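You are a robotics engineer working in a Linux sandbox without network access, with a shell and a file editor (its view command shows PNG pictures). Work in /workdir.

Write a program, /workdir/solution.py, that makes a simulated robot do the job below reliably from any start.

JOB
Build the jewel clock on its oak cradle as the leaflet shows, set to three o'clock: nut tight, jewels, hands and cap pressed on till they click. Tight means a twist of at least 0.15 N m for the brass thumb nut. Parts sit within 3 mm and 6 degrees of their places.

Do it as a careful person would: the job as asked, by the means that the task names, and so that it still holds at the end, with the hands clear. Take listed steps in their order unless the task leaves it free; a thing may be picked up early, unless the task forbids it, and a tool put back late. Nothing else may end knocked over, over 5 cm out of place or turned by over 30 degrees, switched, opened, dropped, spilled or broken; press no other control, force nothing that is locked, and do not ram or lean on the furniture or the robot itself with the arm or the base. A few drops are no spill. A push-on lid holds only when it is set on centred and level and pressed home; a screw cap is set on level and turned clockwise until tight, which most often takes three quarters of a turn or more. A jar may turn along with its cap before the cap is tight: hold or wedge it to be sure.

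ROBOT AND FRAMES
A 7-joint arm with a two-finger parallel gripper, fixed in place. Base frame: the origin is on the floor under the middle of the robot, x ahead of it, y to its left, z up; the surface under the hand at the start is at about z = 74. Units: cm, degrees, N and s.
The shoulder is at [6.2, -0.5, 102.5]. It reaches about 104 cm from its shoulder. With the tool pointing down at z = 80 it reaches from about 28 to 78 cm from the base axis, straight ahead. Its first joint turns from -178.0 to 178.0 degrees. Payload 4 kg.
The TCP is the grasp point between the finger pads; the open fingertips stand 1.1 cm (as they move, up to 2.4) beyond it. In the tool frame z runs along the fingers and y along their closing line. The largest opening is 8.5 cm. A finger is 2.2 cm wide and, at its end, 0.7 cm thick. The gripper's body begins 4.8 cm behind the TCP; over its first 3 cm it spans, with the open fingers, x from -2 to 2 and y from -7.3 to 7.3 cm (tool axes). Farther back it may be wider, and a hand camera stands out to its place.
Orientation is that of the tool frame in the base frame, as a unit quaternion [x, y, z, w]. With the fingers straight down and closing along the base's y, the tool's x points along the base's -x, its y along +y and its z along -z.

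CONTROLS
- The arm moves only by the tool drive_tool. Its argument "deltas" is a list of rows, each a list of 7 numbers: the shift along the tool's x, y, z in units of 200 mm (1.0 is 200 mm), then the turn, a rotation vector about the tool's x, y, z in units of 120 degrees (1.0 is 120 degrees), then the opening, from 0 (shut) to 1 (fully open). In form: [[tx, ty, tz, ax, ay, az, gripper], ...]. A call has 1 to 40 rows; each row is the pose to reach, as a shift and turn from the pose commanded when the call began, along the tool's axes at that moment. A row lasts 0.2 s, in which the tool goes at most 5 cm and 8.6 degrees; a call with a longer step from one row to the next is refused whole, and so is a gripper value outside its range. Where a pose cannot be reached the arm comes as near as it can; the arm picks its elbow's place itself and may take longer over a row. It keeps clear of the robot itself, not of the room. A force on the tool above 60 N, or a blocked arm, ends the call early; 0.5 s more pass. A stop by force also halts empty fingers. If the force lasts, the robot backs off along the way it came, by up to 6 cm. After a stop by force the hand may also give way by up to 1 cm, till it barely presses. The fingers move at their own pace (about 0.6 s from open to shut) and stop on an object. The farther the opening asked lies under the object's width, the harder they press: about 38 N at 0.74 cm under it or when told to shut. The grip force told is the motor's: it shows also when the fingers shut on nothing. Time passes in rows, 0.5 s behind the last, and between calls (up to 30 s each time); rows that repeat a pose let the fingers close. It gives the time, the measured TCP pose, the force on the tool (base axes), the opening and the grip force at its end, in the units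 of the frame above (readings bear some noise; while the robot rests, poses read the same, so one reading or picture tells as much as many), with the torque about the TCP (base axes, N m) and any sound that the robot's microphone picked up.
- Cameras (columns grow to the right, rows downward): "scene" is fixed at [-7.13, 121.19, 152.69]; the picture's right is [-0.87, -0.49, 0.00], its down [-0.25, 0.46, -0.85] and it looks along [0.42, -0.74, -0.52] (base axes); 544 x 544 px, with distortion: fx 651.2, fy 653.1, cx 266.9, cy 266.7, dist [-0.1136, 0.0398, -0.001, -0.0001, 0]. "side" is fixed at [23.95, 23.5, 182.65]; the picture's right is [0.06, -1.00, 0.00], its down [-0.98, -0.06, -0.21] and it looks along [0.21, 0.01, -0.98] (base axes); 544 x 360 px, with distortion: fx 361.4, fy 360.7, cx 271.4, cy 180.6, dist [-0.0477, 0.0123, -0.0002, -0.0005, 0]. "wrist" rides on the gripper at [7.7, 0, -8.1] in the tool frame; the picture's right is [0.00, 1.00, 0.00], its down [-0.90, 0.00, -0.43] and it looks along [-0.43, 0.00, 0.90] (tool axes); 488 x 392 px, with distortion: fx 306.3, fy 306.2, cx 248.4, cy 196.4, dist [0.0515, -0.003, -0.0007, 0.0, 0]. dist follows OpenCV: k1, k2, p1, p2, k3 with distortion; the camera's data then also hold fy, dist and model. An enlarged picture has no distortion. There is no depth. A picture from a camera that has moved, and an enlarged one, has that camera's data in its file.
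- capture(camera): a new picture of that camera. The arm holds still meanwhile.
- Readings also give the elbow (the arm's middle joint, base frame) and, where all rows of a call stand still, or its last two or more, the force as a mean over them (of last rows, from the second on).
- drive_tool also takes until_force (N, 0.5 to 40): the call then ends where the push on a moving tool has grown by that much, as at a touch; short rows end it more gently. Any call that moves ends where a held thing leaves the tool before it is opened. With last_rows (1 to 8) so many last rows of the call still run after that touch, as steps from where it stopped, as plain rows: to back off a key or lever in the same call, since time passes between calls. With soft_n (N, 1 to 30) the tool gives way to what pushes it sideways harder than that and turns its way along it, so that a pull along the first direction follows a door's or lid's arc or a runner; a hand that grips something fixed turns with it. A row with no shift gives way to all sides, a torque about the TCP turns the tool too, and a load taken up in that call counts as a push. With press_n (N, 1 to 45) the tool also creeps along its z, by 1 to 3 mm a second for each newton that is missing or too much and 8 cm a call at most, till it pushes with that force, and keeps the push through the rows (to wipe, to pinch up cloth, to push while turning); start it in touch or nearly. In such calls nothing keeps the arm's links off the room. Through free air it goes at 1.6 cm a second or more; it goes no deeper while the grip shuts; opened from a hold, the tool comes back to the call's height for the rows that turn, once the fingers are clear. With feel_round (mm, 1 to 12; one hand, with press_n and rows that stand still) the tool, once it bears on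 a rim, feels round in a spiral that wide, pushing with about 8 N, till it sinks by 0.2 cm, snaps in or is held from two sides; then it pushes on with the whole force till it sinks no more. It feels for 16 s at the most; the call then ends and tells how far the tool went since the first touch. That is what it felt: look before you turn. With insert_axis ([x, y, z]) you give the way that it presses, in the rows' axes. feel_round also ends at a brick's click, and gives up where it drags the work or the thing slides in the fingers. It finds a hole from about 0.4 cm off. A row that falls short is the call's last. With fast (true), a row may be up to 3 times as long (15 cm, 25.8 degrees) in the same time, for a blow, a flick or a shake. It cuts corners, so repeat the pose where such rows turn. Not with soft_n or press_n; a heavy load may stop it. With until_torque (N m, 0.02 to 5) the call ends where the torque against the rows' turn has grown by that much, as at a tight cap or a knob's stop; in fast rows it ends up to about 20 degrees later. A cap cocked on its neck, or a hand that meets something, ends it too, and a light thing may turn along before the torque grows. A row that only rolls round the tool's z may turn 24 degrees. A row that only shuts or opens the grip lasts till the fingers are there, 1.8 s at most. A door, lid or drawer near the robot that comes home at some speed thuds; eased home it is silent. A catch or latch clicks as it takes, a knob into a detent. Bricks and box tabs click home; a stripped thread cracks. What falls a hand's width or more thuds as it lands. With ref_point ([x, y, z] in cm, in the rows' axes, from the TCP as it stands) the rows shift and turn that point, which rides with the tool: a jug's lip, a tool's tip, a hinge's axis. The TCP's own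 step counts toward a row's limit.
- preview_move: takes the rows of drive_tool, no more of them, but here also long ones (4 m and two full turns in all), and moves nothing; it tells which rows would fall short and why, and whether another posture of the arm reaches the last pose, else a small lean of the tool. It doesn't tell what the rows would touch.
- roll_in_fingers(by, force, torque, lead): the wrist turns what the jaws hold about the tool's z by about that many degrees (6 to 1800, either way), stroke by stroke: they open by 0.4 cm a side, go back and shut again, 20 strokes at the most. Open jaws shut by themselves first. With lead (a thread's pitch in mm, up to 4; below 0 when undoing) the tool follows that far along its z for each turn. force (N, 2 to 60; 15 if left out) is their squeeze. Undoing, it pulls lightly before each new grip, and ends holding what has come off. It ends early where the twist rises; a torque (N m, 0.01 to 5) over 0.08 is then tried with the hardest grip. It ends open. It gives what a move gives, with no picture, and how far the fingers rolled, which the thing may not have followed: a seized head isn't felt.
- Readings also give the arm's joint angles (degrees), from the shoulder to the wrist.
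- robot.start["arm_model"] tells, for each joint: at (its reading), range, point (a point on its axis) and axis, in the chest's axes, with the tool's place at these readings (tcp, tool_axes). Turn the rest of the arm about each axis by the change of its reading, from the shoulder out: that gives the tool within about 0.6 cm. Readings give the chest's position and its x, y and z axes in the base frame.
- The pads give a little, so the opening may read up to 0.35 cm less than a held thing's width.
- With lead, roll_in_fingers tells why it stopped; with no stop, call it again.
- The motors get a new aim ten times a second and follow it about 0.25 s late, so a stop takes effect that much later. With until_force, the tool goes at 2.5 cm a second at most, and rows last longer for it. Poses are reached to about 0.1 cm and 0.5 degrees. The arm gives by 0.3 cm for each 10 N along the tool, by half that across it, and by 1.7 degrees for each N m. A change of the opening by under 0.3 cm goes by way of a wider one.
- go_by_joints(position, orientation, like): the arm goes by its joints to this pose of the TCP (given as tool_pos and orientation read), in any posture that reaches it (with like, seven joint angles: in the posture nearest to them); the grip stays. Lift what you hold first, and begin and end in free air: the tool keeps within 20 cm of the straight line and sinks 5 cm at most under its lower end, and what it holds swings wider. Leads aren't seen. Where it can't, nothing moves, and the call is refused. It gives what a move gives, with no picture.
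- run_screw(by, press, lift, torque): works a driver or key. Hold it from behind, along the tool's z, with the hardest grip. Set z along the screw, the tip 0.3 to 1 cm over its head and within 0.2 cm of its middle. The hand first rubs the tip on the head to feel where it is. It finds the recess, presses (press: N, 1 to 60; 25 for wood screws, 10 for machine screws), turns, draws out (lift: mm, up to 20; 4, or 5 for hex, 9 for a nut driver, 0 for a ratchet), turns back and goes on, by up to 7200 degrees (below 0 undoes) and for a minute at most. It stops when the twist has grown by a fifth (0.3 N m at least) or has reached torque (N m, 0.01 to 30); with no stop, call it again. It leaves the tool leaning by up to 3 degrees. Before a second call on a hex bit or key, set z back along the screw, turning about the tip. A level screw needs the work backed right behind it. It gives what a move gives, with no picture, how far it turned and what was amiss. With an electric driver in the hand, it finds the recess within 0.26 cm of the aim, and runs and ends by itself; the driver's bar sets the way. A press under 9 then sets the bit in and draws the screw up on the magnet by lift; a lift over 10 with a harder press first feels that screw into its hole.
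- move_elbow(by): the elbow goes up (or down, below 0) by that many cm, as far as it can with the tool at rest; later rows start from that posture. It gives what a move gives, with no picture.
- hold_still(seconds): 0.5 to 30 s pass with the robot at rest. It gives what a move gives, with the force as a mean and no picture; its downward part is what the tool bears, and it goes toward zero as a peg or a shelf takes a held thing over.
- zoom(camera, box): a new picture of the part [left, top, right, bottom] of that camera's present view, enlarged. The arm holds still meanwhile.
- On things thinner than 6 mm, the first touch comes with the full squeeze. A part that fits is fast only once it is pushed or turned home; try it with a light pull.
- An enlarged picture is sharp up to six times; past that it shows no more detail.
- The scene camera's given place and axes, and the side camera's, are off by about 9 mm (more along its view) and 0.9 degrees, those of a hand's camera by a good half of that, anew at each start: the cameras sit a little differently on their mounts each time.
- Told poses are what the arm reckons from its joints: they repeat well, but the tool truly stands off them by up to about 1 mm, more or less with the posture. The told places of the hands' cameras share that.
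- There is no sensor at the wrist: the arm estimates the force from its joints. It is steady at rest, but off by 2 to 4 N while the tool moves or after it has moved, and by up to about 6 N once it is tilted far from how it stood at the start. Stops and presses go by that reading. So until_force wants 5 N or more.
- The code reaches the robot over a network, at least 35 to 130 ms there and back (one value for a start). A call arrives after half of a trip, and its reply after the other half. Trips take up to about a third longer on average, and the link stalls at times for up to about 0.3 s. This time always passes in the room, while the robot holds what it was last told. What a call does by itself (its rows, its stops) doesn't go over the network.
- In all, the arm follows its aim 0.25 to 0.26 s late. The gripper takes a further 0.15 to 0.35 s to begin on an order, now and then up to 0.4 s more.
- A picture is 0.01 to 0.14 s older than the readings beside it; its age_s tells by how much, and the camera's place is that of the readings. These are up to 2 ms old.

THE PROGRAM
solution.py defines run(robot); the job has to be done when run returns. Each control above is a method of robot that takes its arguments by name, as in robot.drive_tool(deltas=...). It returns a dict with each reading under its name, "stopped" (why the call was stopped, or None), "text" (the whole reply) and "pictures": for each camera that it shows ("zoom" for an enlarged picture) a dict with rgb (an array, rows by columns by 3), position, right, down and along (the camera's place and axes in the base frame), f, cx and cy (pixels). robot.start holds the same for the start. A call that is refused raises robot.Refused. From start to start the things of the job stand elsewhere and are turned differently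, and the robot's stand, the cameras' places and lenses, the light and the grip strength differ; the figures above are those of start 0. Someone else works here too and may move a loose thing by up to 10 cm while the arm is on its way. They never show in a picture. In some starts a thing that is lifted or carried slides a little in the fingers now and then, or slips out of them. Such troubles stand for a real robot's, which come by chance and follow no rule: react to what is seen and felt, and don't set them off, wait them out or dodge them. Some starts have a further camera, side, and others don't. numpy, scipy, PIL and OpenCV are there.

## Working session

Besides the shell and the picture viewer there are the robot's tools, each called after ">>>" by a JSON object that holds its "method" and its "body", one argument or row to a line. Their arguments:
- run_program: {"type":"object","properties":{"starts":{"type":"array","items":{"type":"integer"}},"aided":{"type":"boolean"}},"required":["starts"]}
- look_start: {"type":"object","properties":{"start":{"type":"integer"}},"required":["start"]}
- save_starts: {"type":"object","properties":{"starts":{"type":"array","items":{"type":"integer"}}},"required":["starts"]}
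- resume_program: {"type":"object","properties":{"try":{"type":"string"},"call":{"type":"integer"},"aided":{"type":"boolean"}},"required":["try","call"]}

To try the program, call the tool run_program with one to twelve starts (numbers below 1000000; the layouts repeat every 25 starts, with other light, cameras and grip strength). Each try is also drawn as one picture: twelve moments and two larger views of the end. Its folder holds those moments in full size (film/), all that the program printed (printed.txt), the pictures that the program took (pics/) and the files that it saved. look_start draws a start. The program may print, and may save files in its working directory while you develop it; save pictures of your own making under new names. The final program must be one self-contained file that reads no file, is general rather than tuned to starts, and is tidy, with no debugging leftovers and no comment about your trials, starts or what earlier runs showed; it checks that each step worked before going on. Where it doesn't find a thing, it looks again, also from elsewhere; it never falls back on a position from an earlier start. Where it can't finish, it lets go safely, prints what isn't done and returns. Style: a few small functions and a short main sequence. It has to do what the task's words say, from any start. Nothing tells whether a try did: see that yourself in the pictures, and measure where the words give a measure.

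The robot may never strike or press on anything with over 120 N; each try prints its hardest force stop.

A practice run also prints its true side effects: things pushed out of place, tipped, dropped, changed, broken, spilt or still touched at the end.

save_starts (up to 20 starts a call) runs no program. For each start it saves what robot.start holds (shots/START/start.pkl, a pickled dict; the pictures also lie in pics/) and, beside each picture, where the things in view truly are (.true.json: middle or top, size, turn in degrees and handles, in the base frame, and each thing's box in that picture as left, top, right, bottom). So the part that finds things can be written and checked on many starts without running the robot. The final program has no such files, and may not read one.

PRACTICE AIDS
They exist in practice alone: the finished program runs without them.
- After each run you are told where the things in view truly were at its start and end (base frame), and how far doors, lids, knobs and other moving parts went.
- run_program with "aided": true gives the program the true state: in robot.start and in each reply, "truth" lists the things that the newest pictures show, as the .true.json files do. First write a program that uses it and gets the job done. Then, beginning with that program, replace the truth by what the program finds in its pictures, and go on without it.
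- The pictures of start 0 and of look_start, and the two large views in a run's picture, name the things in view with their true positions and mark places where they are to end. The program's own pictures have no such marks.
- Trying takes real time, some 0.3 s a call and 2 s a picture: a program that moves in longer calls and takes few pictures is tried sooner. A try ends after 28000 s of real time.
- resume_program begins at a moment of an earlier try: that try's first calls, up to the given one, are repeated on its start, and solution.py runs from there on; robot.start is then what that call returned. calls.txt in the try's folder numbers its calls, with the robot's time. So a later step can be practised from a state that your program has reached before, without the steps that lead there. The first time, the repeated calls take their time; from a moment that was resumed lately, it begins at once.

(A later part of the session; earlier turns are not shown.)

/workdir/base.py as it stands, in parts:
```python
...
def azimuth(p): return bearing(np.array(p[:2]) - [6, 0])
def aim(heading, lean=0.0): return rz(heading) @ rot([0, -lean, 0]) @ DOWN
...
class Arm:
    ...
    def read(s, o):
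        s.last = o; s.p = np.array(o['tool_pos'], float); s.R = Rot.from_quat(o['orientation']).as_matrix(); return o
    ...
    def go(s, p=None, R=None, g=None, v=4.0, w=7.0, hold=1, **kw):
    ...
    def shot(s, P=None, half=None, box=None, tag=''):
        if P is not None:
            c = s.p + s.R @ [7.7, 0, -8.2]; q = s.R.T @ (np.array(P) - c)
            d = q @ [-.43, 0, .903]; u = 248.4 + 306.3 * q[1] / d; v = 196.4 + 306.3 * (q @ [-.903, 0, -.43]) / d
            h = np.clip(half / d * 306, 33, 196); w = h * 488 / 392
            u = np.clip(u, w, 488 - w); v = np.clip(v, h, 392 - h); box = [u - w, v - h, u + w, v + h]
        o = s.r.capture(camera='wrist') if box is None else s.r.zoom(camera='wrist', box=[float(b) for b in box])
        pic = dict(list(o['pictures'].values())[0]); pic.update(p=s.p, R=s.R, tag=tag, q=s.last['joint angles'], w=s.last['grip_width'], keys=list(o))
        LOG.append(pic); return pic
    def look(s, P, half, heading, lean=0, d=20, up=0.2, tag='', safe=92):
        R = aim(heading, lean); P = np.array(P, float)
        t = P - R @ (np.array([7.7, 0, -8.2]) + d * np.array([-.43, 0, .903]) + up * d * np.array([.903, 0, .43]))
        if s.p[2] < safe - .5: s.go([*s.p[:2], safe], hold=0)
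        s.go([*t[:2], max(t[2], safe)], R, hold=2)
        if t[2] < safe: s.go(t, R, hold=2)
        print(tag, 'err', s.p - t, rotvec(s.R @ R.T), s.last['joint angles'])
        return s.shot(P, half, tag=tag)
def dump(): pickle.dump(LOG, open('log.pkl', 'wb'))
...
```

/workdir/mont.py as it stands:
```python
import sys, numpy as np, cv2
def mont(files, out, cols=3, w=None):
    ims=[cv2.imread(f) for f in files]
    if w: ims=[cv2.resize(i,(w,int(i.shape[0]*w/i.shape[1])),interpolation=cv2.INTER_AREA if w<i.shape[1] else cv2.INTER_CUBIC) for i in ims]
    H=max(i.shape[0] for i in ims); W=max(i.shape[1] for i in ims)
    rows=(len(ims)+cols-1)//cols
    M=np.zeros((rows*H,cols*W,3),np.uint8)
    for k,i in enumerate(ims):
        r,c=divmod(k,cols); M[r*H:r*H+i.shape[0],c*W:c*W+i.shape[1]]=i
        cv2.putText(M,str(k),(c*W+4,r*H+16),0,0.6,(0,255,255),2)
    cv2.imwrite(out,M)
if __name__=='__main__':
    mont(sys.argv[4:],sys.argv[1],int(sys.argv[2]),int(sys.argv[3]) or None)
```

>>> {"method": "run_program", "body": {
  "starts": [0]
}}

```text
start 0: the program ran to its end; ended at 29 s after 37 calls; force stops 0; side effects: none; picture: runs/007_start0/film.png
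truly, at the start (base frame, cm): black clock movement middle [47.7, 58.7, 78.5], turned -95.0 degrees; red rubber ring middle [43.0, 44.0, 76.1], turned -90.0 degrees; cream clock face middle [62.9, 42.0, 75.7], turned 9.0 degrees; silver washer middle [43.0, 50.0, 76.1], turned -90.0 degrees; brass thumb nut middle [37.1, 55.9, 74.4], turned -55.0 degrees; red jewel middle [63.4, -15.9, 75.7], turned -130.0 degrees; orange jewel middle [47.7, -8.4, 75.7], turned -103.0 degrees; yellow jewel middle [37.0, 27.2, 74.8], turned -175.0 degrees; green jewel middle [69.9, -13.3, 75.7], turned -29.0 degrees; blue jewel middle [59.5, -15.9, 75.7], turned 106.0 degrees; purple jewel middle [41.3, 28.2, 75.7], turned -153.0 degrees; red jewel middle [55.0, -17.2, 75.7], turned 173.0 degrees; orange jewel middle [48.3, 0.4, 75.7], turned -13.0 degrees; yellow jewel middle [35.7, 16.4, 74.8], turned 34.0 degrees; green jewel middle [35.5, 22.2, 74.8], turned -125.0 degrees; blue jewel middle [35.8, -1.5, 74.8], turned 3.0 degrees
truly, at the end (base frame, cm): black clock movement middle [47.7, 58.7, 78.5], turned -95.0 degrees; red rubber ring middle [43.0, 44.0, 76.1], turned -90.0 degrees; cream clock face middle [62.9, 42.0, 75.7], turned 9.0 degrees; silver washer middle [43.0, 50.0, 76.1], turned -90.0 degrees; brass thumb nut middle [37.1, 55.9, 74.4], turned -55.0 degrees; red jewel middle [63.4, -15.9, 75.7], turned -130.0 degrees; orange jewel middle [47.7, -8.4, 75.7], turned -103.0 degrees; yellow jewel middle [37.0, 27.2, 74.8], turned -175.0 degrees; green jewel middle [69.9, -13.3, 75.7], turned -29.0 degrees; blue jewel middle [59.5, -15.9, 75.7], turned 106.0 degrees; purple jewel middle [41.3, 28.2, 75.7], turned -153.0 degrees; red jewel middle [55.0, -17.2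, 75.7], turned 173.0 degrees; orange jewel middle [48.3, 0.4, 75.7], turned -13.0 degrees; yellow jewel middle [35.7, 16.4, 74.8], turned 34.0 degrees; green jewel middle [35.5, 22.2, 74.8], turned -125.0 degrees; blue jewel middle [35.8, -1.5, 74.8], turned 3.0 degrees
(0.03, 0, 0) [0.01 0.   0.03] [0.   0.   0.03] [25.7, 42.0, 8.5, 84.9, -7.1, 53.5, -15.1]
(0.03, 0, 0) [ 0.07 -0.07  0.02] [ 0.04 -0.1   0.05] [25.6, 42.0, 8.5, 84.8, -7.1, 53.5, -15.0]
(0.03, 0, 0) [ 0.06 -0.05  0.01] [ 0.03 -0.09  0.04] [25.6, 42.1, 8.5, 84.9, -7.1, 53.5, -15.0]
(0.03, 0, 0) [ 0.14 -0.04  0.03] [ 0.13 -0.04  0.  ] [25.6, 42.2, 8.5, 84.6, -7.1, 53.6, -15.0]
(0.03, 0, 0) [ 0.14 -0.04  0.03] [ 0.13 -0.04  0.01] [25.6, 42.2, 8.5, 84.6, -7.1, 53.6, -15.0]
(0.03, 0, 0) [ 0.14 -0.04  0.03] [ 0.13 -0.04  0.01] [25.6, 42.2, 8.5, 84.6, -7.1, 53.6, -15.0]
(0, 0.03, 0) [ 0.14 -0.04  0.03] [ 0.13 -0.04  0.01] [25.6, 42.2, 8.5, 84.6, -7.1, 53.6, -15.0]
(0, 0.03, 0) [ 0.19 -0.11  0.03] [ 0.17 -0.11  0.02] [25.5, 42.2, 8.5, 84.6, -7.1, 53.6, -14.9]
(0, 0.03, 0) [ 0.19 -0.1   0.02] [ 0.17 -0.1   0.02] [25.5, 42.2, 8.5, 84.6, -7.1, 53.6, -14.9]
(0, 0.03, 0) [ 0.19 -0.1   0.03] [ 0.17 -0.1   0.03] [25.5, 42.2, 8.5, 84.6, -7.1, 53.6, -14.9]
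(0, 0.03, 0) [ 0.19 -0.1   0.03] [ 0.17 -0.1   0.03] [25.5, 42.2, 8.5, 84.6, -7.1, 53.6, -14.9]
(0, 0.03, 0) [ 0.14 -0.24  0.04] [ 0.13 -0.25  0.06] [25.3, 42.1, 8.5, 84.8, -7.1, 53.5, -14.8]
(-0.05, 0, 0) [ 0.14 -0.24  0.04] [ 0.13 -0.25  0.05] [25.4, 42.1, 8.5, 84.8, -7.1, 53.5, -14.8]
(-0.05, 0, 0) [ 0.11 -0.15  0.02] [ 0.08 -0.16  0.03] [25.5, 42.1, 8.5, 84.8, -7.1, 53.5, -14.9]
(-0.05, 0, 0) [ 0.02 -0.2   0.06] [ 0.   -0.21  0.05] [25.5, 41.9, 8.5, 85.0, -7.1, 53.4, -14.9]
(0, 0, 0) [ 0.02 -0.2   0.05] [ 0.   -0.21  0.04] [25.5, 42.0, 8.5, 85.0, -7.1, 53.4, -14.9]
(0, 0, 0) [ 0.02 -0.2   0.05] [ 0.   -0.21  0.04] [25.5, 42.0, 8.5, 85.0, -7.1, 53.4, -14.9]
```

```bash
cd /workdir; python3 - <<'E'
from base import *
L=pickle.load(open('runs/007_start0/log.pkl','rb'))
g=[cv2.GaussianBlur(cv2.cvtColor(p['rgb'],cv2.COLOR_RGB2GRAY).astype(np.float32),(0,0),1.5) for p in L]
def un(pic,uv,z):
    d=pic['along']+pic['right']*(uv[0]-pic['cx'])/pic['f']+pic['down']*(uv[1]-pic['cy'])/pic['f']
    return pic['position']+d*(z-pic['position'][2])/d[2]
pts=cv2.goodFeaturesToTrack(g[0],6,0.05,20)
print(pts[:,0])
P0=np.array([un(L[0],u,77.5) for u in pts[:,0]])
for p,im in zip(L,g):
    q,st,_=cv2.calcOpticalFlowPyrLK(g[0].astype(np.uint8),im.astype(np.uint8),pts,None,winSize=(31,31))
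    P=np.array([un(p,u,77.5) for u in q[:,0]]); Pn=np.array([un(L[0],u,77.5) for u in q[:,0]])
    print('resid',np.median(P-P0,0)[:2],'true shift',np.median(P0-Pn,0)[:2],'cam',p['position']-L[0]['position'],'tool',p['p']-L[0]['p'])
cv2.imwrite('v/a.png',L[0]['rgb'][...,::-1])
E
```

```text
[[ 71. 265.]
 [176. 166.]
 [177. 262.]
 [387. 264.]
 [278. 166.]
 [280. 262.]]
resid [0. 0.] true shift [0. 0.] cam [0. 0. 0.] tool [0. 0. 0.]
resid [ 0.006 -0.003] true shift [-0.011  0.005] cam [0.   0.   0.03] tool [0.01 0.   0.03]
resid [-0.016 -0.011] true shift [ 0.042 -0.089] cam [ 0.04 -0.1   0.05] tool [ 0.07 -0.07  0.02]
resid [-0.011 -0.013] true shift [ 0.031 -0.08 ] cam [ 0.03 -0.09  0.04] tool [ 0.06 -0.05  0.01]
resid [ 0.021 -0.005] true shift [ 0.111 -0.035] cam [ 0.13 -0.04  0.  ] tool [ 0.14 -0.04  0.03]
resid [ 0.018 -0.007] true shift [ 0.112 -0.032] cam [ 0.13 -0.04  0.01] tool [ 0.14 -0.04  0.03]
resid [ 0.011 -0.007] true shift [ 0.119 -0.032] cam [ 0.13 -0.04  0.01] tool [ 0.14 -0.04  0.03]
resid [ 0.005 -0.004] true shift [ 0.125 -0.035] cam [ 0.13 -0.04  0.01] tool [ 0.14 -0.04  0.03]
resid [0.025 0.014] true shift [ 0.145 -0.12 ] cam [ 0.17 -0.11  0.02] tool [ 0.19 -0.11  0.03]
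resid [0.008 0.019] true shift [ 0.163 -0.116] cam [ 0.17 -0.1   0.02] tool [ 0.19 -0.1   0.02]
resid [0.011 0.021] true shift [ 0.157 -0.118] cam [ 0.17 -0.1   0.03] tool [ 0.19 -0.1   0.03]
resid [-0.003  0.021] true shift [ 0.17  -0.118] cam [ 0.17 -0.1   0.03] tool [ 0.19 -0.1   0.03]
resid [-0.023  0.005] true shift [ 0.143 -0.25 ] cam [ 0.13 -0.25  0.06] tool [ 0.14 -0.24  0.04]
resid [0.003 0.   ] true shift [ 0.117 -0.25 ] cam [ 0.13 -0.25  0.05] tool [ 0.14 -0.24  0.04]
resid [ 0.004 -0.005] true shift [ 0.069 -0.156] cam [ 0.08 -0.16  0.03] tool [ 0.11 -0.15  0.02]
resid [-0.001 -0.   ] true shift [-0.005 -0.203] cam [ 0.   -0.21  0.05] tool [ 0.02 -0.2   0.06]
resid [-0.009 -0.   ] true shift [ 0.006 -0.206] cam [ 0.   -0.21  0.04] tool [ 0.02 -0.2   0.05]
resid [ 0.002 -0.001] true shift [-0.007 -0.205] cam [ 0.   -0.21  0.04] tool [ 0.02 -0.2   0.05]
```

```bash
cd /workdir
cat > geo.py <<'E'
import cv2
import numpy as np
from scipy.spatial import ConvexHull
from scipy.spatial.transform import Rotation

# ---------------------------------------------------------------- poses

X, Y, Z = np.eye(3)


def pose(at=(0, 0, 0), turn=(0, 0, 0)):
    """4x4 pose from a place (cm) and a rotation vector (degrees)."""
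    T = np.eye(4)
    T[:3, :3] = Rotation.from_rotvec(np.array(turn, float), degrees=True).as_matrix()
    T[:3, 3] = at
    return T


def turn_of(T):
    return Rotation.from_matrix(T[:3, :3]).as_rotvec(degrees=True)


def inv(T):
    return np.linalg.inv(T)


def apply(T, points):
    return np.asarray(points, float) @ T[:3, :3].T + T[:3, 3]


def nudged(T, shift=(0, 0, 0), turn=(0, 0, 0)):
    """T turned about its own origin and shifted, both along the base's axes."""
    out = pose(turn=turn) @ T
    out[:3, 3] = T[:3, 3] + shift
    return out


def norm(v):
    return np.linalg.norm(v, axis=-1)


def unit(v):
    return v / (norm(v)[..., None] + 1e-12)


def wrap(angle):
    return (angle + 180) % 360 - 180


def bearing(v):
    return np.degrees(np.arctan2(v[1], v[0]))


def toward(angle):
    return np.array([np.cos(np.radians(angle)), np.sin(np.radians(angle)), 0])


def swing(a, b):
    """The shortest rotation vector that takes direction a to direction b."""
    axis = np.cross(a, b)
    return unit(axis) * np.degrees(np.arctan2(norm(axis), np.dot(a, b)))


# ---------------------------------------------------------------- shapes

def lathe(*profile, at=(0, 0), sides=24):
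    """Rings of a round, convex piece from (radius, height) pairs."""
    circle = np.array([toward(360 * k / sides) for k in range(sides)])
    return np.array([circle * r + (*at, z) for r, z in profile])


def prism(corners, *heights):
    return np.array([[(x, y, z) for x, y in corners] for z in heights], float)


def block(x0, x1, y0, y1, *heights):
    return prism([(x0, y0), (x1, y0), (x1, y1), (x0, y1)], *heights)


class Shape:
    """Convex pieces, each a stack of rings; a piece of one ring is a drawn line, such as a hole's rim."""

    def __init__(self, *pieces, step=0.15):
        self.hulls = [np.unique(ConvexHull(p.reshape(-1, 3)).equations.round(5), axis=0)
                      for p in pieces if len(p) > 1]
        self.corners = np.concatenate([p.reshape(-1, 3) for p in pieces])
        rows = []
        for piece in pieces:
            for ring in piece:
                rows += [(a, b, 0 * Z, 0 * Z) for a, b in zip(ring, np.roll(ring, -1, 0))]
            for low, high in zip(piece, piece[1:]):
                normal = np.cross(np.roll(low, -1, 0) - low, high - low) * (len(low) > 12)
                rows += zip(low, high, normal, np.roll(normal, 1, 0))
        samples = []
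        for a, b, left, right in rows:
            n = max(1, round(norm(b - a) / step))
            samples += [(a + (b - a) * (k + 0.5) / n, (b - a) / n, left, right) for k in range(n)]
        self.points, self.spans, self.left, self.right = np.array(samples).transpose(1, 0, 2)

    def hides(self, points, eye, margin=-0.005):
        """Which points are hidden from the eye, all in the shape's own frame."""
        hidden = np.zeros(len(points), bool)
        for planes in self.hulls:
            start = points @ planes[:, :3].T + planes[:, 3] - margin
            rate = (eye - points) @ planes[:, :3].T + 1e-12
            cross = -start / rate
            hidden |= np.where(rate < 0, cross, 0).max(1).clip(0) < np.where(rate > 0, cross, 1).min(1)
        return hidden

    def edges(self, eye):
        """Points on the creases and outlines seen from the eye, and the piece of edge that each stands for."""
        sight = eye - self.points
        keep = (self.left * sight).sum(1) * (self.right * sight).sum(1) <= 0
        keep[keep] = ~self.hides(self.points[keep], eye)
        return self.points[keep], self.spans[keep]
E
cat > dev.py <<'E'
from geo import *
import pickle
np.set_printoptions(precision=3, suppress=True, linewidth=160)
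from scipy.optimize import least_squares
class V:
    def __init__(s,pic):
        s.pic=pic; K=np.eye(4); K[:3,:3]=Rotation.from_matrix(np.c_[pic['right'],pic['down'],pic['along']]).as_matrix(); K[:3,3]=pic['position']; s.K=K
        s.fix=np.eye(4); s.rgb=pic['rgb']
        s.lab=cv2.GaussianBlur(cv2.cvtColor(pic['rgb'].astype(np.float32)/255,cv2.COLOR_RGB2Lab),(0,0),0.9)
    def cam(s): return s.K@s.fix
    def proj(s,P):
        q=apply(inv(s.cam()),P); return q[...,:2]/q[...,2:]*s.pic['f']+(s.pic['cx'],s.pic['cy'])
    def unproj(s,uv,z):
        C=s.cam(); d=C[:3,:3]@[(uv[0]-s.pic['cx'])/s.pic['f'],(uv[1]-s.pic['cy'])/s.pic['f'],1]
        return C[:3,3]+d*(z-C[2,3])/d[2]
def match(v,shape,T,reach):
    p,d=shape.edges(apply(inv(T),v.cam()[:3,3]))
    P=apply(T,p); uv=v.proj(P); t=v.proj(apply(T,p+d*.01))-uv; n=unit(t)[:,::-1]*(1,-1)
    ok=(uv>3).all(1)&(uv<(484,388)).all(1); p,uv,n=p[ok],uv[ok],n[ok]
    if not len(p): return p,uv,n,np.zeros(0)
    s=np.arange(-reach-1,reach+1.1,0.5)
    m=(uv[:,None]+n[:,None]*s[:,None]).astype(np.float32)
    pr=cv2.remap(v.lab,m[...,0],m[...,1],cv2.INTER_LINEAR,borderMode=cv2.BORDER_REPLICATE)
    g=norm(pr[:,2:]-pr[:,:-2]); s=s[1:-1]
    pk=np.zeros_like(g); pk[:,1:-1]=g[:,1:-1]*(g[:,1:-1]>=g[:,2:])*(g[:,1:-1]>=g[:,:-2])
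    sc=pk/(pk+3)*np.exp(-.5*(s/reach)**2)
    k=sc.argmax(1).clip(1,len(s)-2); i=np.arange(len(k))
    a,b,c=g[i,k-1],g[i,k],g[i,k+1]
    off=s[k]+0.5*np.clip(0.5*(a-c)/(a-2*b+c-1e-9),-.5,.5)
    return p,uv+n*off[:,None],n,pk[i,k]/(pk[i,k]+3)
def draw(v,shape,T,im=None,col=(0,255,0),sc=1):
    if im is None: im=cv2.resize(v.rgb[...,::-1],None,fx=sc,fy=sc,interpolation=cv2.INTER_CUBIC)
    p,d=shape.edges(apply(inv(T),v.cam()[:3,3]))
    for u in v.proj(apply(T,p)): cv2.circle(im,tuple((((u+.5)*sc-.5)*16).astype(int).tolist()),12,col,-1,cv2.LINE_AA,4)
    return im
def sheet(ims,out,cols=4,w=None):
    from mont import mont
    fs=[]
    for k,i in enumerate(ims): cv2.imwrite(f'v/t{k}.png',i); fs.append(f'v/t{k}.png')
    mont(fs,out,cols,w)
E
cat > t1.py <<'E'
from dev import *
L=pickle.load(open('runs/006_start0/log.pkl','rb'))
vs=[V(p) for p in L if p['tag']=='pocket']
def pocket(a=2.9,b=0.9,c=4.7,a2=None):
    a2=a2 or a
    return Shape(prism([(-a,-a2),(a,-a2),(a,-b),(c,-b),(c,b),(a,b),(a,a2),(-a,a2)],0))
sh=pocket()
M=[]
for v in vs:
    T=pose([56,19,77.5])
    best=[]
    for dx in np.arange(-2,2.1,.5):
      for dy in np.arange(-2,2.1,.5):
        p,uv,n,w=match(v,sh,nudged(T,[dx,dy,0]),10); best.append((w.sum(),dx,dy))
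    _,dx,dy=max(best); T=nudged(T,[dx,dy,0])
    for reach in (16,10,6,4,3):
        p,uv,n,w=match(v,sh,T,reach)
        f=lambda x: np.r_[((v.proj(apply(nudged(T,x[:3],x[3:]),p))-uv)*n).sum(1)*w,x[3:5]*.5]
        x=least_squares(f,np.zeros(6),loss='cauchy',f_scale=reach/4).x; T=nudged(T,x[:3],x[3:])
    print(T[:3,3],turn_of(T),np.median(abs(f(x))))
    M.append(match(v,sh,T,3))
def res(x):
    T=pose(x[6:9],[0,0,x[9]]); out=[]
    for v,(p,uv,n,w) in zip(vs,M):
        v.fix=pose(x[:3],x[3:6]); q=p.copy()
        q[:,0]=np.interp(p[:,0],[-2.9,2.9,4.7],[-2.9-x[10],2.9+x[10],4.7+x[12]]); q[:,1]=np.interp(p[:,1],[-2.9,-.9,.9,2.9],[-2.9-x[13],-.9-x[11],.9+x[11],2.9+x[13]])
        out.append(((v.proj(apply(T,q))-uv)*n).sum(1)*w)
    return out
r=least_squares(lambda x:np.concatenate(res(x)),np.r_[np.zeros(6),56,19,77.5,0,0,0,0,0],loss='soft_l1')
print(r.x); print([np.sqrt(np.mean(o**2)).round(2) for o in res(r.x)])
T=pose(r.x[6:9],[0,0,r.x[9]])
sheet([draw(v,pocket(2.9+r.x[10],.9+r.x[11],4.7+r.x[12]),T) for v in vs],'v/a.png',3)
E
python3 t1.py
```

```text
[55.114 19.71  76.935] [-0.14   0.266  0.141] 0.11966490819388655
[54.622 20.264 76.987] [ 0.235 -0.467  0.205] 0.07741979959102471
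[53.952 19.975 76.915] [ 0.168 -0.877  0.242] 0.09836686321263054
[54.778 19.085 77.   ] [-0.376 -0.018  0.16 ] 0.07551001111366934
[54.051 19.193 76.95 ] [-0.102 -0.416  0.047] 0.07850494831178514
[55.287 19.812 77.275] [ 0.016 -0.823  0.095] 0.09194720203127378
[54.934 19.675 76.841] [-0.065 -0.073  0.178] 0.07893561536471945
[54.336 20.455 77.337] [ 0.134 -0.074  0.079] 0.08057659520500407
[54.625 18.847 77.379] [-0.291 -0.417  0.161] 0.0666052980973838
[-0.016  0.59   0.61  -0.027 -0.115 -0.547 54.52  19.617 77.536  0.62  -0.082 -0.021 -0.114 -0.082]
[np.float64(0.33), np.float64(0.14), np.float64(0.32), np.float64(0.14), np.float64(0.15), np.float64(0.48), np.float64(0.2), np.float64(0.24), np.float64(0.29)]
```

```bash
cd /workdir; sed -i 's/c = s.p + s.R @ \[7.7, 0, -8.2\]/c = s.p + s.R @ CAM/; s/np.array(\[7.7, 0, -8.2\]) + d/CAM + d/; s/^LOG=\[\]/LOG=[]; CAM=np.array([6.9,0,-7.9])/' base.py; cat > x1.py <<'E'
def run(robot):
    a = Arm(robot)
    C=np.array([56,19,77.5]); az=azimuth(C)
    R=aim(az)
    o=a.read(robot.go_by_joints(position=[54,19,100], orientation=[float(x) for x in Rot.from_matrix(R).as_quat()], like=[az,25,0,80,0,70,0]))
    def views(P,half,tag,vs,d=20):
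        for h,l in vs: a.look(P,half,azimuth(P)+h,l,d,up=0.1,tag=tag,safe=88)
    std=[(0,10),(110,0),(-110,0),(165,-25)]
    views([48.3,0.4,75.7],1.9,'jewel',std)
    views([35.5,22.2,74.8],1.9,'flip',std)
    views([37.1,55.9,74.4],2,'nut',std)
    views([43,44,76],2,'ring',std)
    views([43,50,76],2,'washer',std)
    far=[(0,20),(165,-15),(120,-10),(165,-30)]
    a.go([45,50,100])
    for h,l in far: a.look([47.7,58.7,77.5],6,azimuth([47.7,58.7])+h,l,25,up=0.1,tag='movement',safe=95); a.shot([47.7,58.7,80],2.6,tag='shaft')
    for h,l in far: a.look([62.9,42,75.7],10,azimuth([62.9,42])+h,l,26,up=0.1,tag='face',safe=90); a.shot([62.9,42,76],3,tag='hub'); a.shot([61.6,50.3,75.3],3,tag='tab')
    views([69.3,18.8,75.5],1.6,'cap',far)
    views([65,19.7,78],2.8,'pins',far)
    views([67.7,9.5,75.3],3,'hour',far)
    views([65.5,-2,75.3],4.5,'minute',far)
    dump()
E
cat base.py x1.py > solution.py
```

```text
(no output)
```

>>> {"method": "run_program", "body": {
  "starts": [0]
}}

```text
start 0: the program ran to its end; ended at 343 s after 197 calls; force stops 0; side effects: none; picture: runs/008_start0/film.png
truly, at the start (base frame, cm): black clock movement middle [47.7, 58.7, 78.5], turned -95.0 degrees; red rubber ring middle [43.0, 44.0, 76.1], turned -90.0 degrees; cream clock face middle [62.9, 42.0, 75.7], turned 9.0 degrees; silver washer middle [43.0, 50.0, 76.1], turned -90.0 degrees; brass thumb nut middle [37.1, 55.9, 74.4], turned -55.0 degrees; red jewel middle [63.4, -15.9, 75.7], turned -130.0 degrees; orange jewel middle [47.7, -8.4, 75.7], turned -103.0 degrees; yellow jewel middle [37.0, 27.2, 74.8], turned -175.0 degrees; green jewel middle [69.9, -13.3, 75.7], turned -29.0 degrees; blue jewel middle [59.5, -15.9, 75.7],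 turned 106.0 degrees; purple jewel middle [41.3, 28.2, 75.7], turned -153.0 degrees; red jewel middle [55.0, -17.2, 75.7], turned 173.0 degrees; orange jewel middle [48.3, 0.4, 75.7], turned -13.0 degrees; yellow jewel middle [35.7, 16.4, 74.8], turned 34.0 degrees; green jewel middle [35.5, 22.2, 74.8], turned -125.0 degrees; blue jewel middle [35.8, -1.5, 74.8], turned 3.0 degrees
truly, at the end (base frame, cm): black clock movement middle [47.7, 58.7, 78.5], turned -95.0 degrees; red rubber ring middle [43.0, 44.0, 76.1], turned -90.0 degrees; cream clock face middle [62.9, 42.0, 75.7], turned 9.0 degrees; silver washer middle [43.0, 50.0, 76.1], turned -90.0 degrees; brass thumb nut middle [37.1, 55.9, 74.4], turned -55.0 degrees; red jewel middle [63.4, -15.9, 75.7], turned -130.0 degrees; orange jewel middle [47.7, -8.4, 75.7], turned -103.0 degrees; yellow jewel middle [37.0, 27.2, 74.8], turned -175.0 degrees; green jewel middle [69.9, -13.3, 75.7], turned -29.0 degrees; blue jewel middle [59.5, -15.9, 75.7], turned 106.0 degrees; purple jewel middle [41.3, 28.2, 75.7], turned -153.0 degrees; red jewel middle [55.0, -17.2, 75.7], turned 173.0 degrees; orange jewel middle [48.3, 0.4, 75.7], turned -13.0 degrees; yellow jewel middle [35.7, 16.4, 74.8], turned 34.0 degrees; green jewel middle [35.5, 22.2, 74.8], turned -125.0 degrees; blue jewel middle [35.8, -1.5, 74.8], turned 3.0 degrees
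r [ 0.07   0.019 -0.042] [-0.267 -0.045 -0.049] [19.7, 61.5, -75.4, 100.5, 89.3, 67.3, 97.2]
movement err [ 0.003 -0.028 -0.025] [-0.002  0.035  0.137] [28.6, 56.4, -62.4, 68.1, 59.3, 64.2, -33.4]
movement err [0.036 0.08  0.039] [ 0.009 -0.017 -0.218] [31.2, 65.3, -79.0, 63.5, 75.3, 82.9, 126.1]
movement err [-0.056  0.036  0.056] [ 0.162  0.112 -0.351] [49.6, 68.8, -68.8, 30.3, 71.2, 96.8, 97.5]
movement err [-0.021  0.05  -0.034] [-0.236 -0.05   0.167] [25.0, 59.8, -75.2, 92.3, 89.8, 68.2, 100.8]
face err [0.054 0.023 0.05 ] [ 0.279 -0.302  0.188] [7.2, 59.0, -69.5, 72.4, 66.6, 66.1, -38.3]
face err [ 0.03  -0.039  0.003] [-0.239  0.228 -0.531] [10.8, 66.3, -81.8, 69.1, 77.6, 83.5, 121.9]
face err [-0.048  0.02  -0.007] [0.229 0.114 0.083] [28.0, 68.5, -72.4, 39.3, 73.0, 95.5, 92.2]
face err [0.098 0.002 0.057] [ 0.236 -0.036 -0.014] [4.9, 61.9, -78.6, 97.3, 93.6, 70.5, 96.4]
cap err [ 0.019 -0.049  0.011] [-0.39   0.162  0.089] [-18.0, 64.8, -75.1, 86.8, 79.2, 65.2, -50.9]
cap err [-0.011 -0.006 -0.002] [ 0.05  -0.173 -0.148] [-12.5, 71.7, -84.0, 77.1, 84.5, 81.5, 116.7]
cap err [ 0.023 -0.044 -0.021] [ 0.248 -0.108 -0.122] [-1.3, 71.6, -77.4, 57.0, 77.7, 90.9, 82.8]
cap err [0.016 0.016 0.013] [ 0.059 -0.128  0.016] [-16.4, 68.0, -79.2, 100.2, 100.6, 71.9, 93.7]
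pins err [-0.02   0.065 -0.039] [-0.011  0.043  0.117] [-20.7, 67.6, -87.0, 94.0, 84.4, 74.1, -56.2]
pins err [ 0.025 -0.024  0.008] [ 0.019  0.054 -0.109] [-13.9, 71.2, -90.6, 84.0, 85.0, 86.7, 112.7]
pins err [-0.016 -0.02   0.019] [-0.082  0.086 -0.219] [-3.3, 70.1, -83.7, 66.0, 79.0, 94.9, 76.8]
pins err [ 0.018  0.027 -0.027] [-0.007  0.093  0.093] [-17.3, 68.1, -86.6, 106.4, 100.0, 78.8, 91.4]
hour err [-0.036  0.059  0.021] [-0.128  0.121 -0.153] [-29.6, 77.1, -94.3, 94.8, 93.6, 82.6, -58.1]
hour err [ 0.013  0.041 -0.092] [-0.206  0.163 -0.027] [-23.2, 76.5, -93.1, 85.3, 90.8, 88.9, 111.1]
hour err [0.013 0.009 0.019] [0.092 0.028 0.076] [-13.4, 75.6, -89.1, 67.6, 86.0, 97.1, 75.2]
hour err [-0.034 -0.09  -0.017] [-0.195  0.074 -0.095] [-26.5, 74.9, -89.0, 107.3, 105.9, 83.7, 90.7]
minute err [-0.024  0.02  -0.039] [ 0.243 -0.173 -0.127] [-41.5, 83.3, -102.7, 101.4, 98.7, 91.5, -61.5]
minute err [ 0.051  0.009 -0.012] [ 0.007 -0.229 -0.127] [-35.8, 79.3, -98.4, 91.9, 93.5, 93.5, 106.7]
minute err [ 0.061 -0.026  0.019] [0.086 0.189 0.085] [-26.7, 75.6, -90.8, 74.5, 85.5, 98.0, 70.7]
minute err [-0.026 -0.037 -0.017] [-0.365 -0.435 -0.184] [-38.3, 75.4, -90.8, 113.3, 106.8, 86.6, 86.2]
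```

```bash
cd /workdir; d=$(ls -d runs/* | tail -1); python3 mont.py v/a.png 8 244 $(ls $d/pics/*.png | grep -v 000_)
```

```text
(no output)
```

View /workdir/v/a.png

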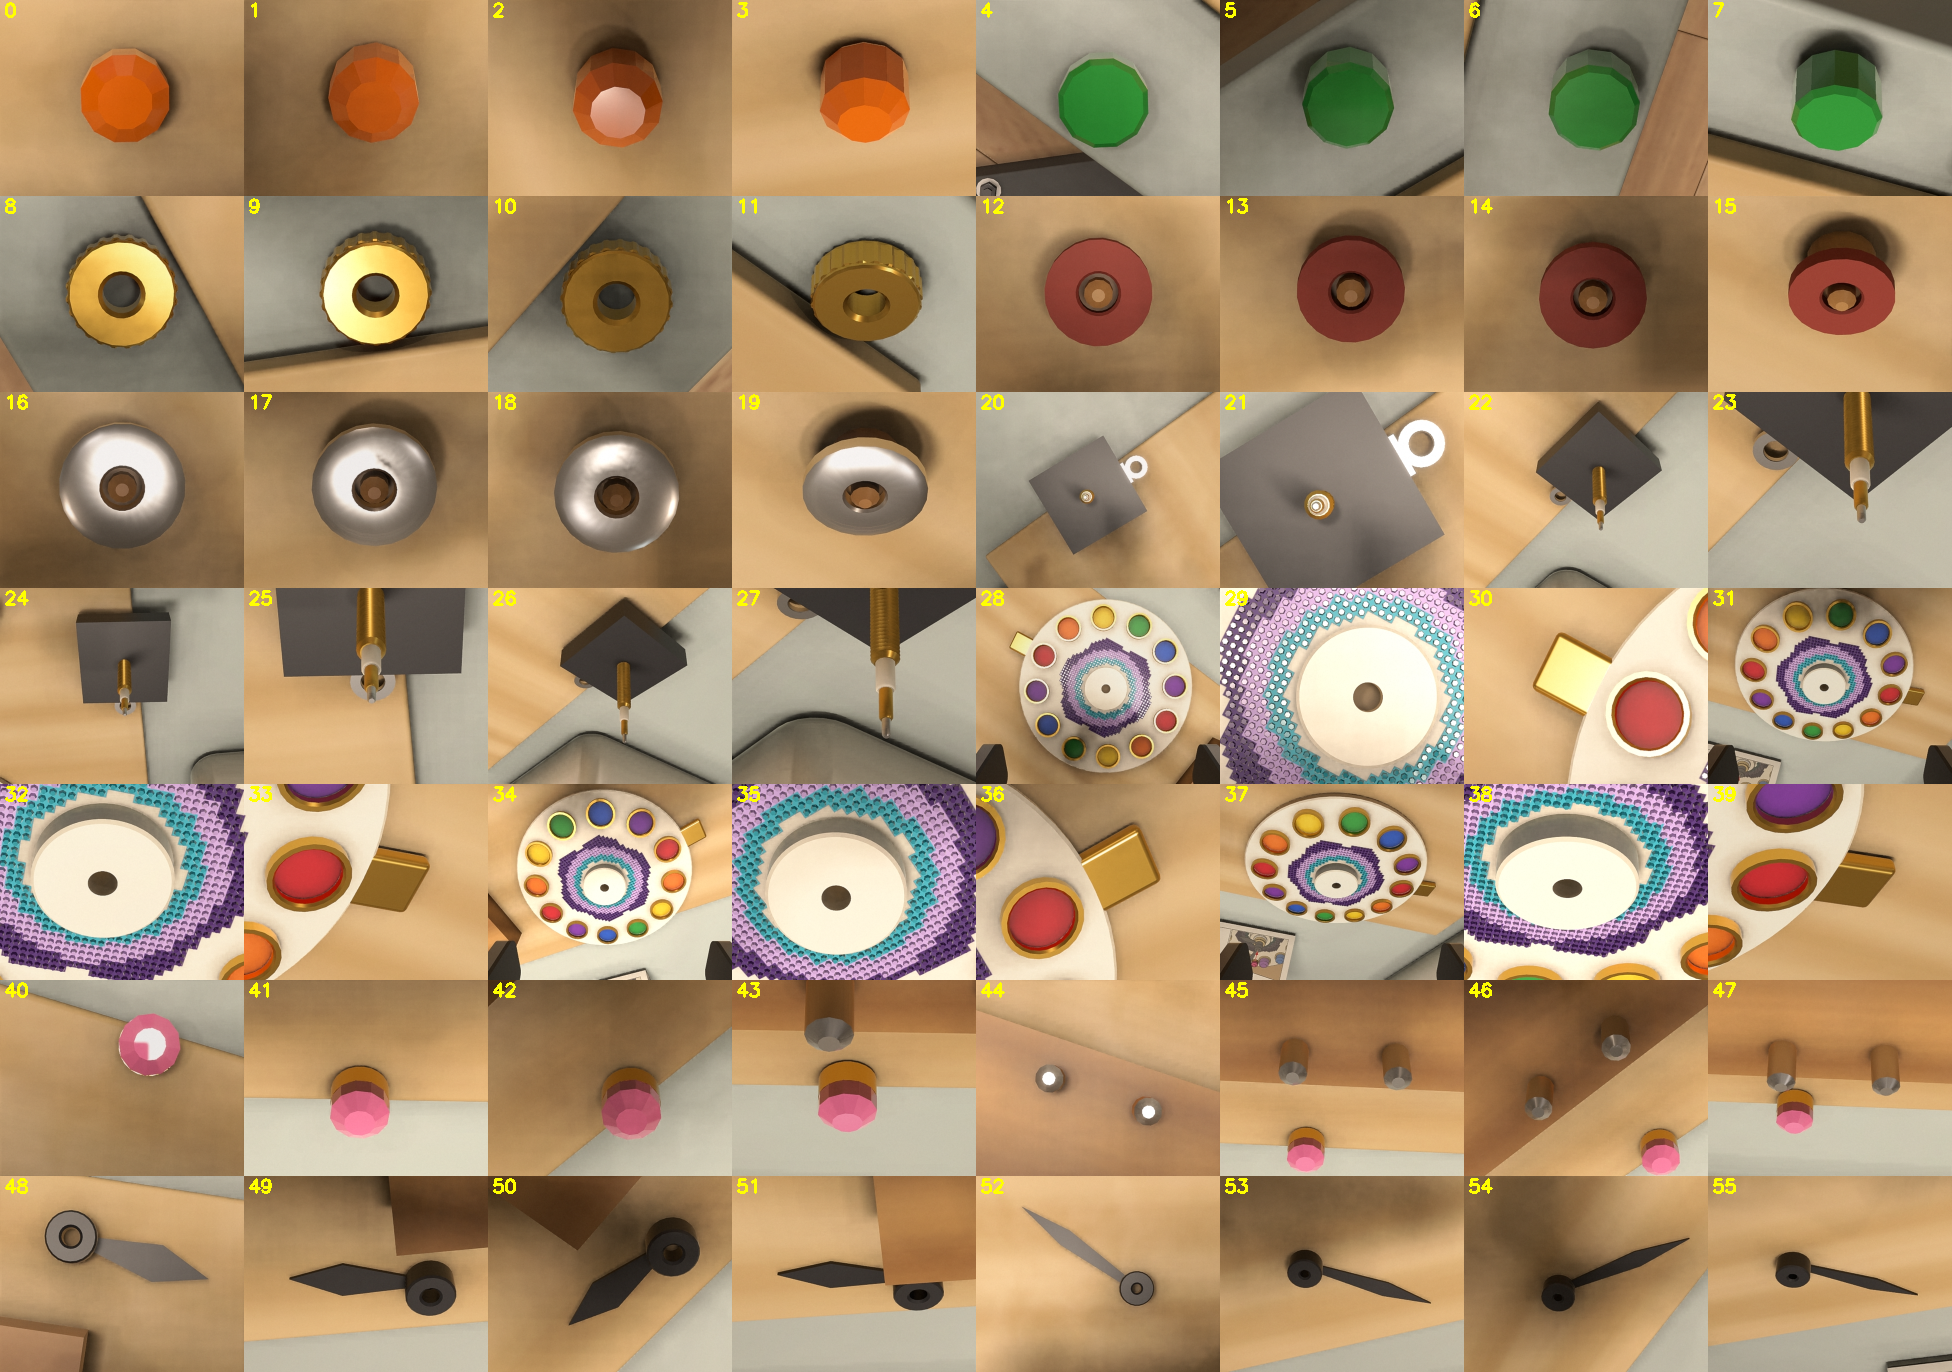

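```bash
cd /workdir; cat >> dev.py <<'E'
FIX0=pose([-0.016,0.59,0.61],[-0.027,-0.115,-0.547])
def load(run,tags,fix=FIX0):
    vs=[V(p) for p in pickle.load(open(f'runs/{run}/log.pkl','rb')) if p['tag'] in tags]
    for v in vs: v.fix=fix
    return vs
def fitshape(vs,make,par,T,free=(0,1,5),reaches=(10,6,4,3,2),grid=0.0,fixed=()):
    names=[k for k in par if k not in fixed]; par=dict(par); offs=np.zeros((len(vs),3))
    if grid:
        sh=make(**par); g=np.arange(-grid,grid+.01,.08)
        _,dx,dy=max((sum(match(v,sh,nudged(T,[dx,dy,0]),4)[3].sum() for v in vs),dx,dy) for dx in g for dy in g); T=nudged(T,[dx,dy,0])
    for reach in reaches:
        sh=make(**par); D=[]
        for k in names:
            for e in (1e-5,-1e-5):
                s2=make(**{**par,k:par[k]+e})
                if len(s2.points)==len(sh.points): break
            D.append((s2.points-sh.points)/e)
        D=np.array(D).reshape(len(names),len(sh.points),3)
        from scipy.spatial import cKDTree
        tr=cKDTree(sh.points); M=[]
        for v,o in zip(vs,offs):
            m=match(v,sh,nudged(T,o),reach); M.append((*m,D[:,tr.query(m[0])[1]]))
        nf=len(free)
        def f(x):
            d=np.zeros(6); d[list(free)]=x[:nf]; T2=nudged(T,d[:3],d[3:]); s=x[nf:nf+len(names)]; o=x[nf+len(names):].reshape(-1,3)
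            return np.concatenate([((v.proj(apply(T2,p+np.tensordot(s,Dp,1))+oo)-uv)*n).sum(1)*w for v,(p,uv,n,w,Dp),oo in zip(vs,M,o)]+[o.ravel()*30,s*3,x[:nf]*.01])
        r=least_squares(f,np.r_[np.zeros(nf+len(names)),offs.ravel()],loss='cauchy',f_scale=reach/4); x=r.x
        d=np.zeros(6); d[list(free)]=x[:nf]; T=nudged(T,d[:3],d[3:]); offs=x[nf+len(names):].reshape(-1,3)
        for k,dv in zip(names,x[nf:]): par[k]+=dv
    print(T[:3,3],turn_of(T),{k:round(float(v),3) for k,v in par.items()},'res',np.median(abs(r.fun)).round(2),'off',abs(offs).max().round(3))
    sh=make(**par)
    return [draw(v,sh,nudged(T,o)) for v,o in zip(vs,offs)]
E
cat > t2.py <<'E'
from dev import *
R='008_start0'; ims=[]
jew=lambda rb,c,r,h,rt,H: Shape(lathe((rb,0),(r,c),(r,h),(rt,H)),step=1)
P=dict(rb=.85,c=.12,r=.985,h=1.2,rt=.58,H=1.7)
ims+=fitshape(load(R,['jewel']),jew,P,pose([48.3,.4,74.9]),(0,1),fixed=('rb','c'))[1::2]
ims+=fitshape(load(R,['flip']),jew,P,pose([35.5,22.2,75.7],[180,0,0]),(0,1,2),fixed=('rt','H'))[1::2]
ring=lambda r,a,b,h,c: Shape(lathe((r,0),(r,h)),lathe((a,h)),lathe((b,h-c)),step=1)
ring=lambda r,a,h: Shape(lathe((r,0),(r,h)),lathe((a,h)),step=1)
ims+=fitshape(load(R,['ring']),ring,dict(r=1.2,a=.5,h=.4),pose([43,44,75.9]),(0,1,2))[1::2]
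ims+=fitshape(load(R,['washer']),ring,dict(r=1.4,a=.5,h=.4),pose([43,50,75.9]),(0,1,2))[1::2]
nut=lambda r,rt,a,h,c: Shape(lathe((r,0),(r,h-c),(rt,h)),lathe((a,h)),step=1)
ims+=fitshape(load(R,['nut']),nut,dict(r=1.2,rt=1.12,a=.5,h=.8,c=.08),pose([37.1,55.9,74]),(0,1))[1::2]
cap=lambda r,h0,h,rt,H: Shape(lathe((r,0),(r,h0),(r,h),(rt,H)),step=1)
ims+=fitshape(load(R,['cap'])[1:],cap,dict(r=.6,h0=.5,h=1.0,rt=.3,H=1.3),pose([69.8,18.8,74.9]),(0,1),grid=.8)[0::2]
sheet(ims,'v/a.png',4)
E
python3 t2.py
```

```text
[48.355  0.546 74.9  ] [0. 0. 0.] {'rb': 0.85, 'c': 0.12, 'r': 0.964, 'h': 1.214, 'rt': 0.579, 'H': 1.64} res 0.27 off 0.072
[35.53  22.291 75.549] [180.   0.   0.] {'rb': 0.854, 'c': 0.151, 'r': 0.966, 'h': 1.24, 'rt': 0.58, 'H': 1.7} res 0.5 off 0.113
[43.003 44.136 75.86 ] [0. 0. 0.] {'r': 1.178, 'a': 0.431, 'h': 0.326} res 0.16 off 0.09
[42.986 50.125 75.802] [0. 0. 0.] {'r': 1.369, 'a': 0.496, 'h': 0.413} res 0.15 off 0.098
[37.053 56.061 74.   ] [0. 0. 0.] {'r': 1.178, 'rt': 1.163, 'a': 0.479, 'h': 0.792, 'c': 0.049} res 0.25 off 0.1
[70.154 18.651 74.9  ] [0. 0. 0.] {'r': 0.665, 'h0': 0.543, 'h': 0.935, 'rt': 0.34, 'H': 1.236} res 0.26 off 0.038
```

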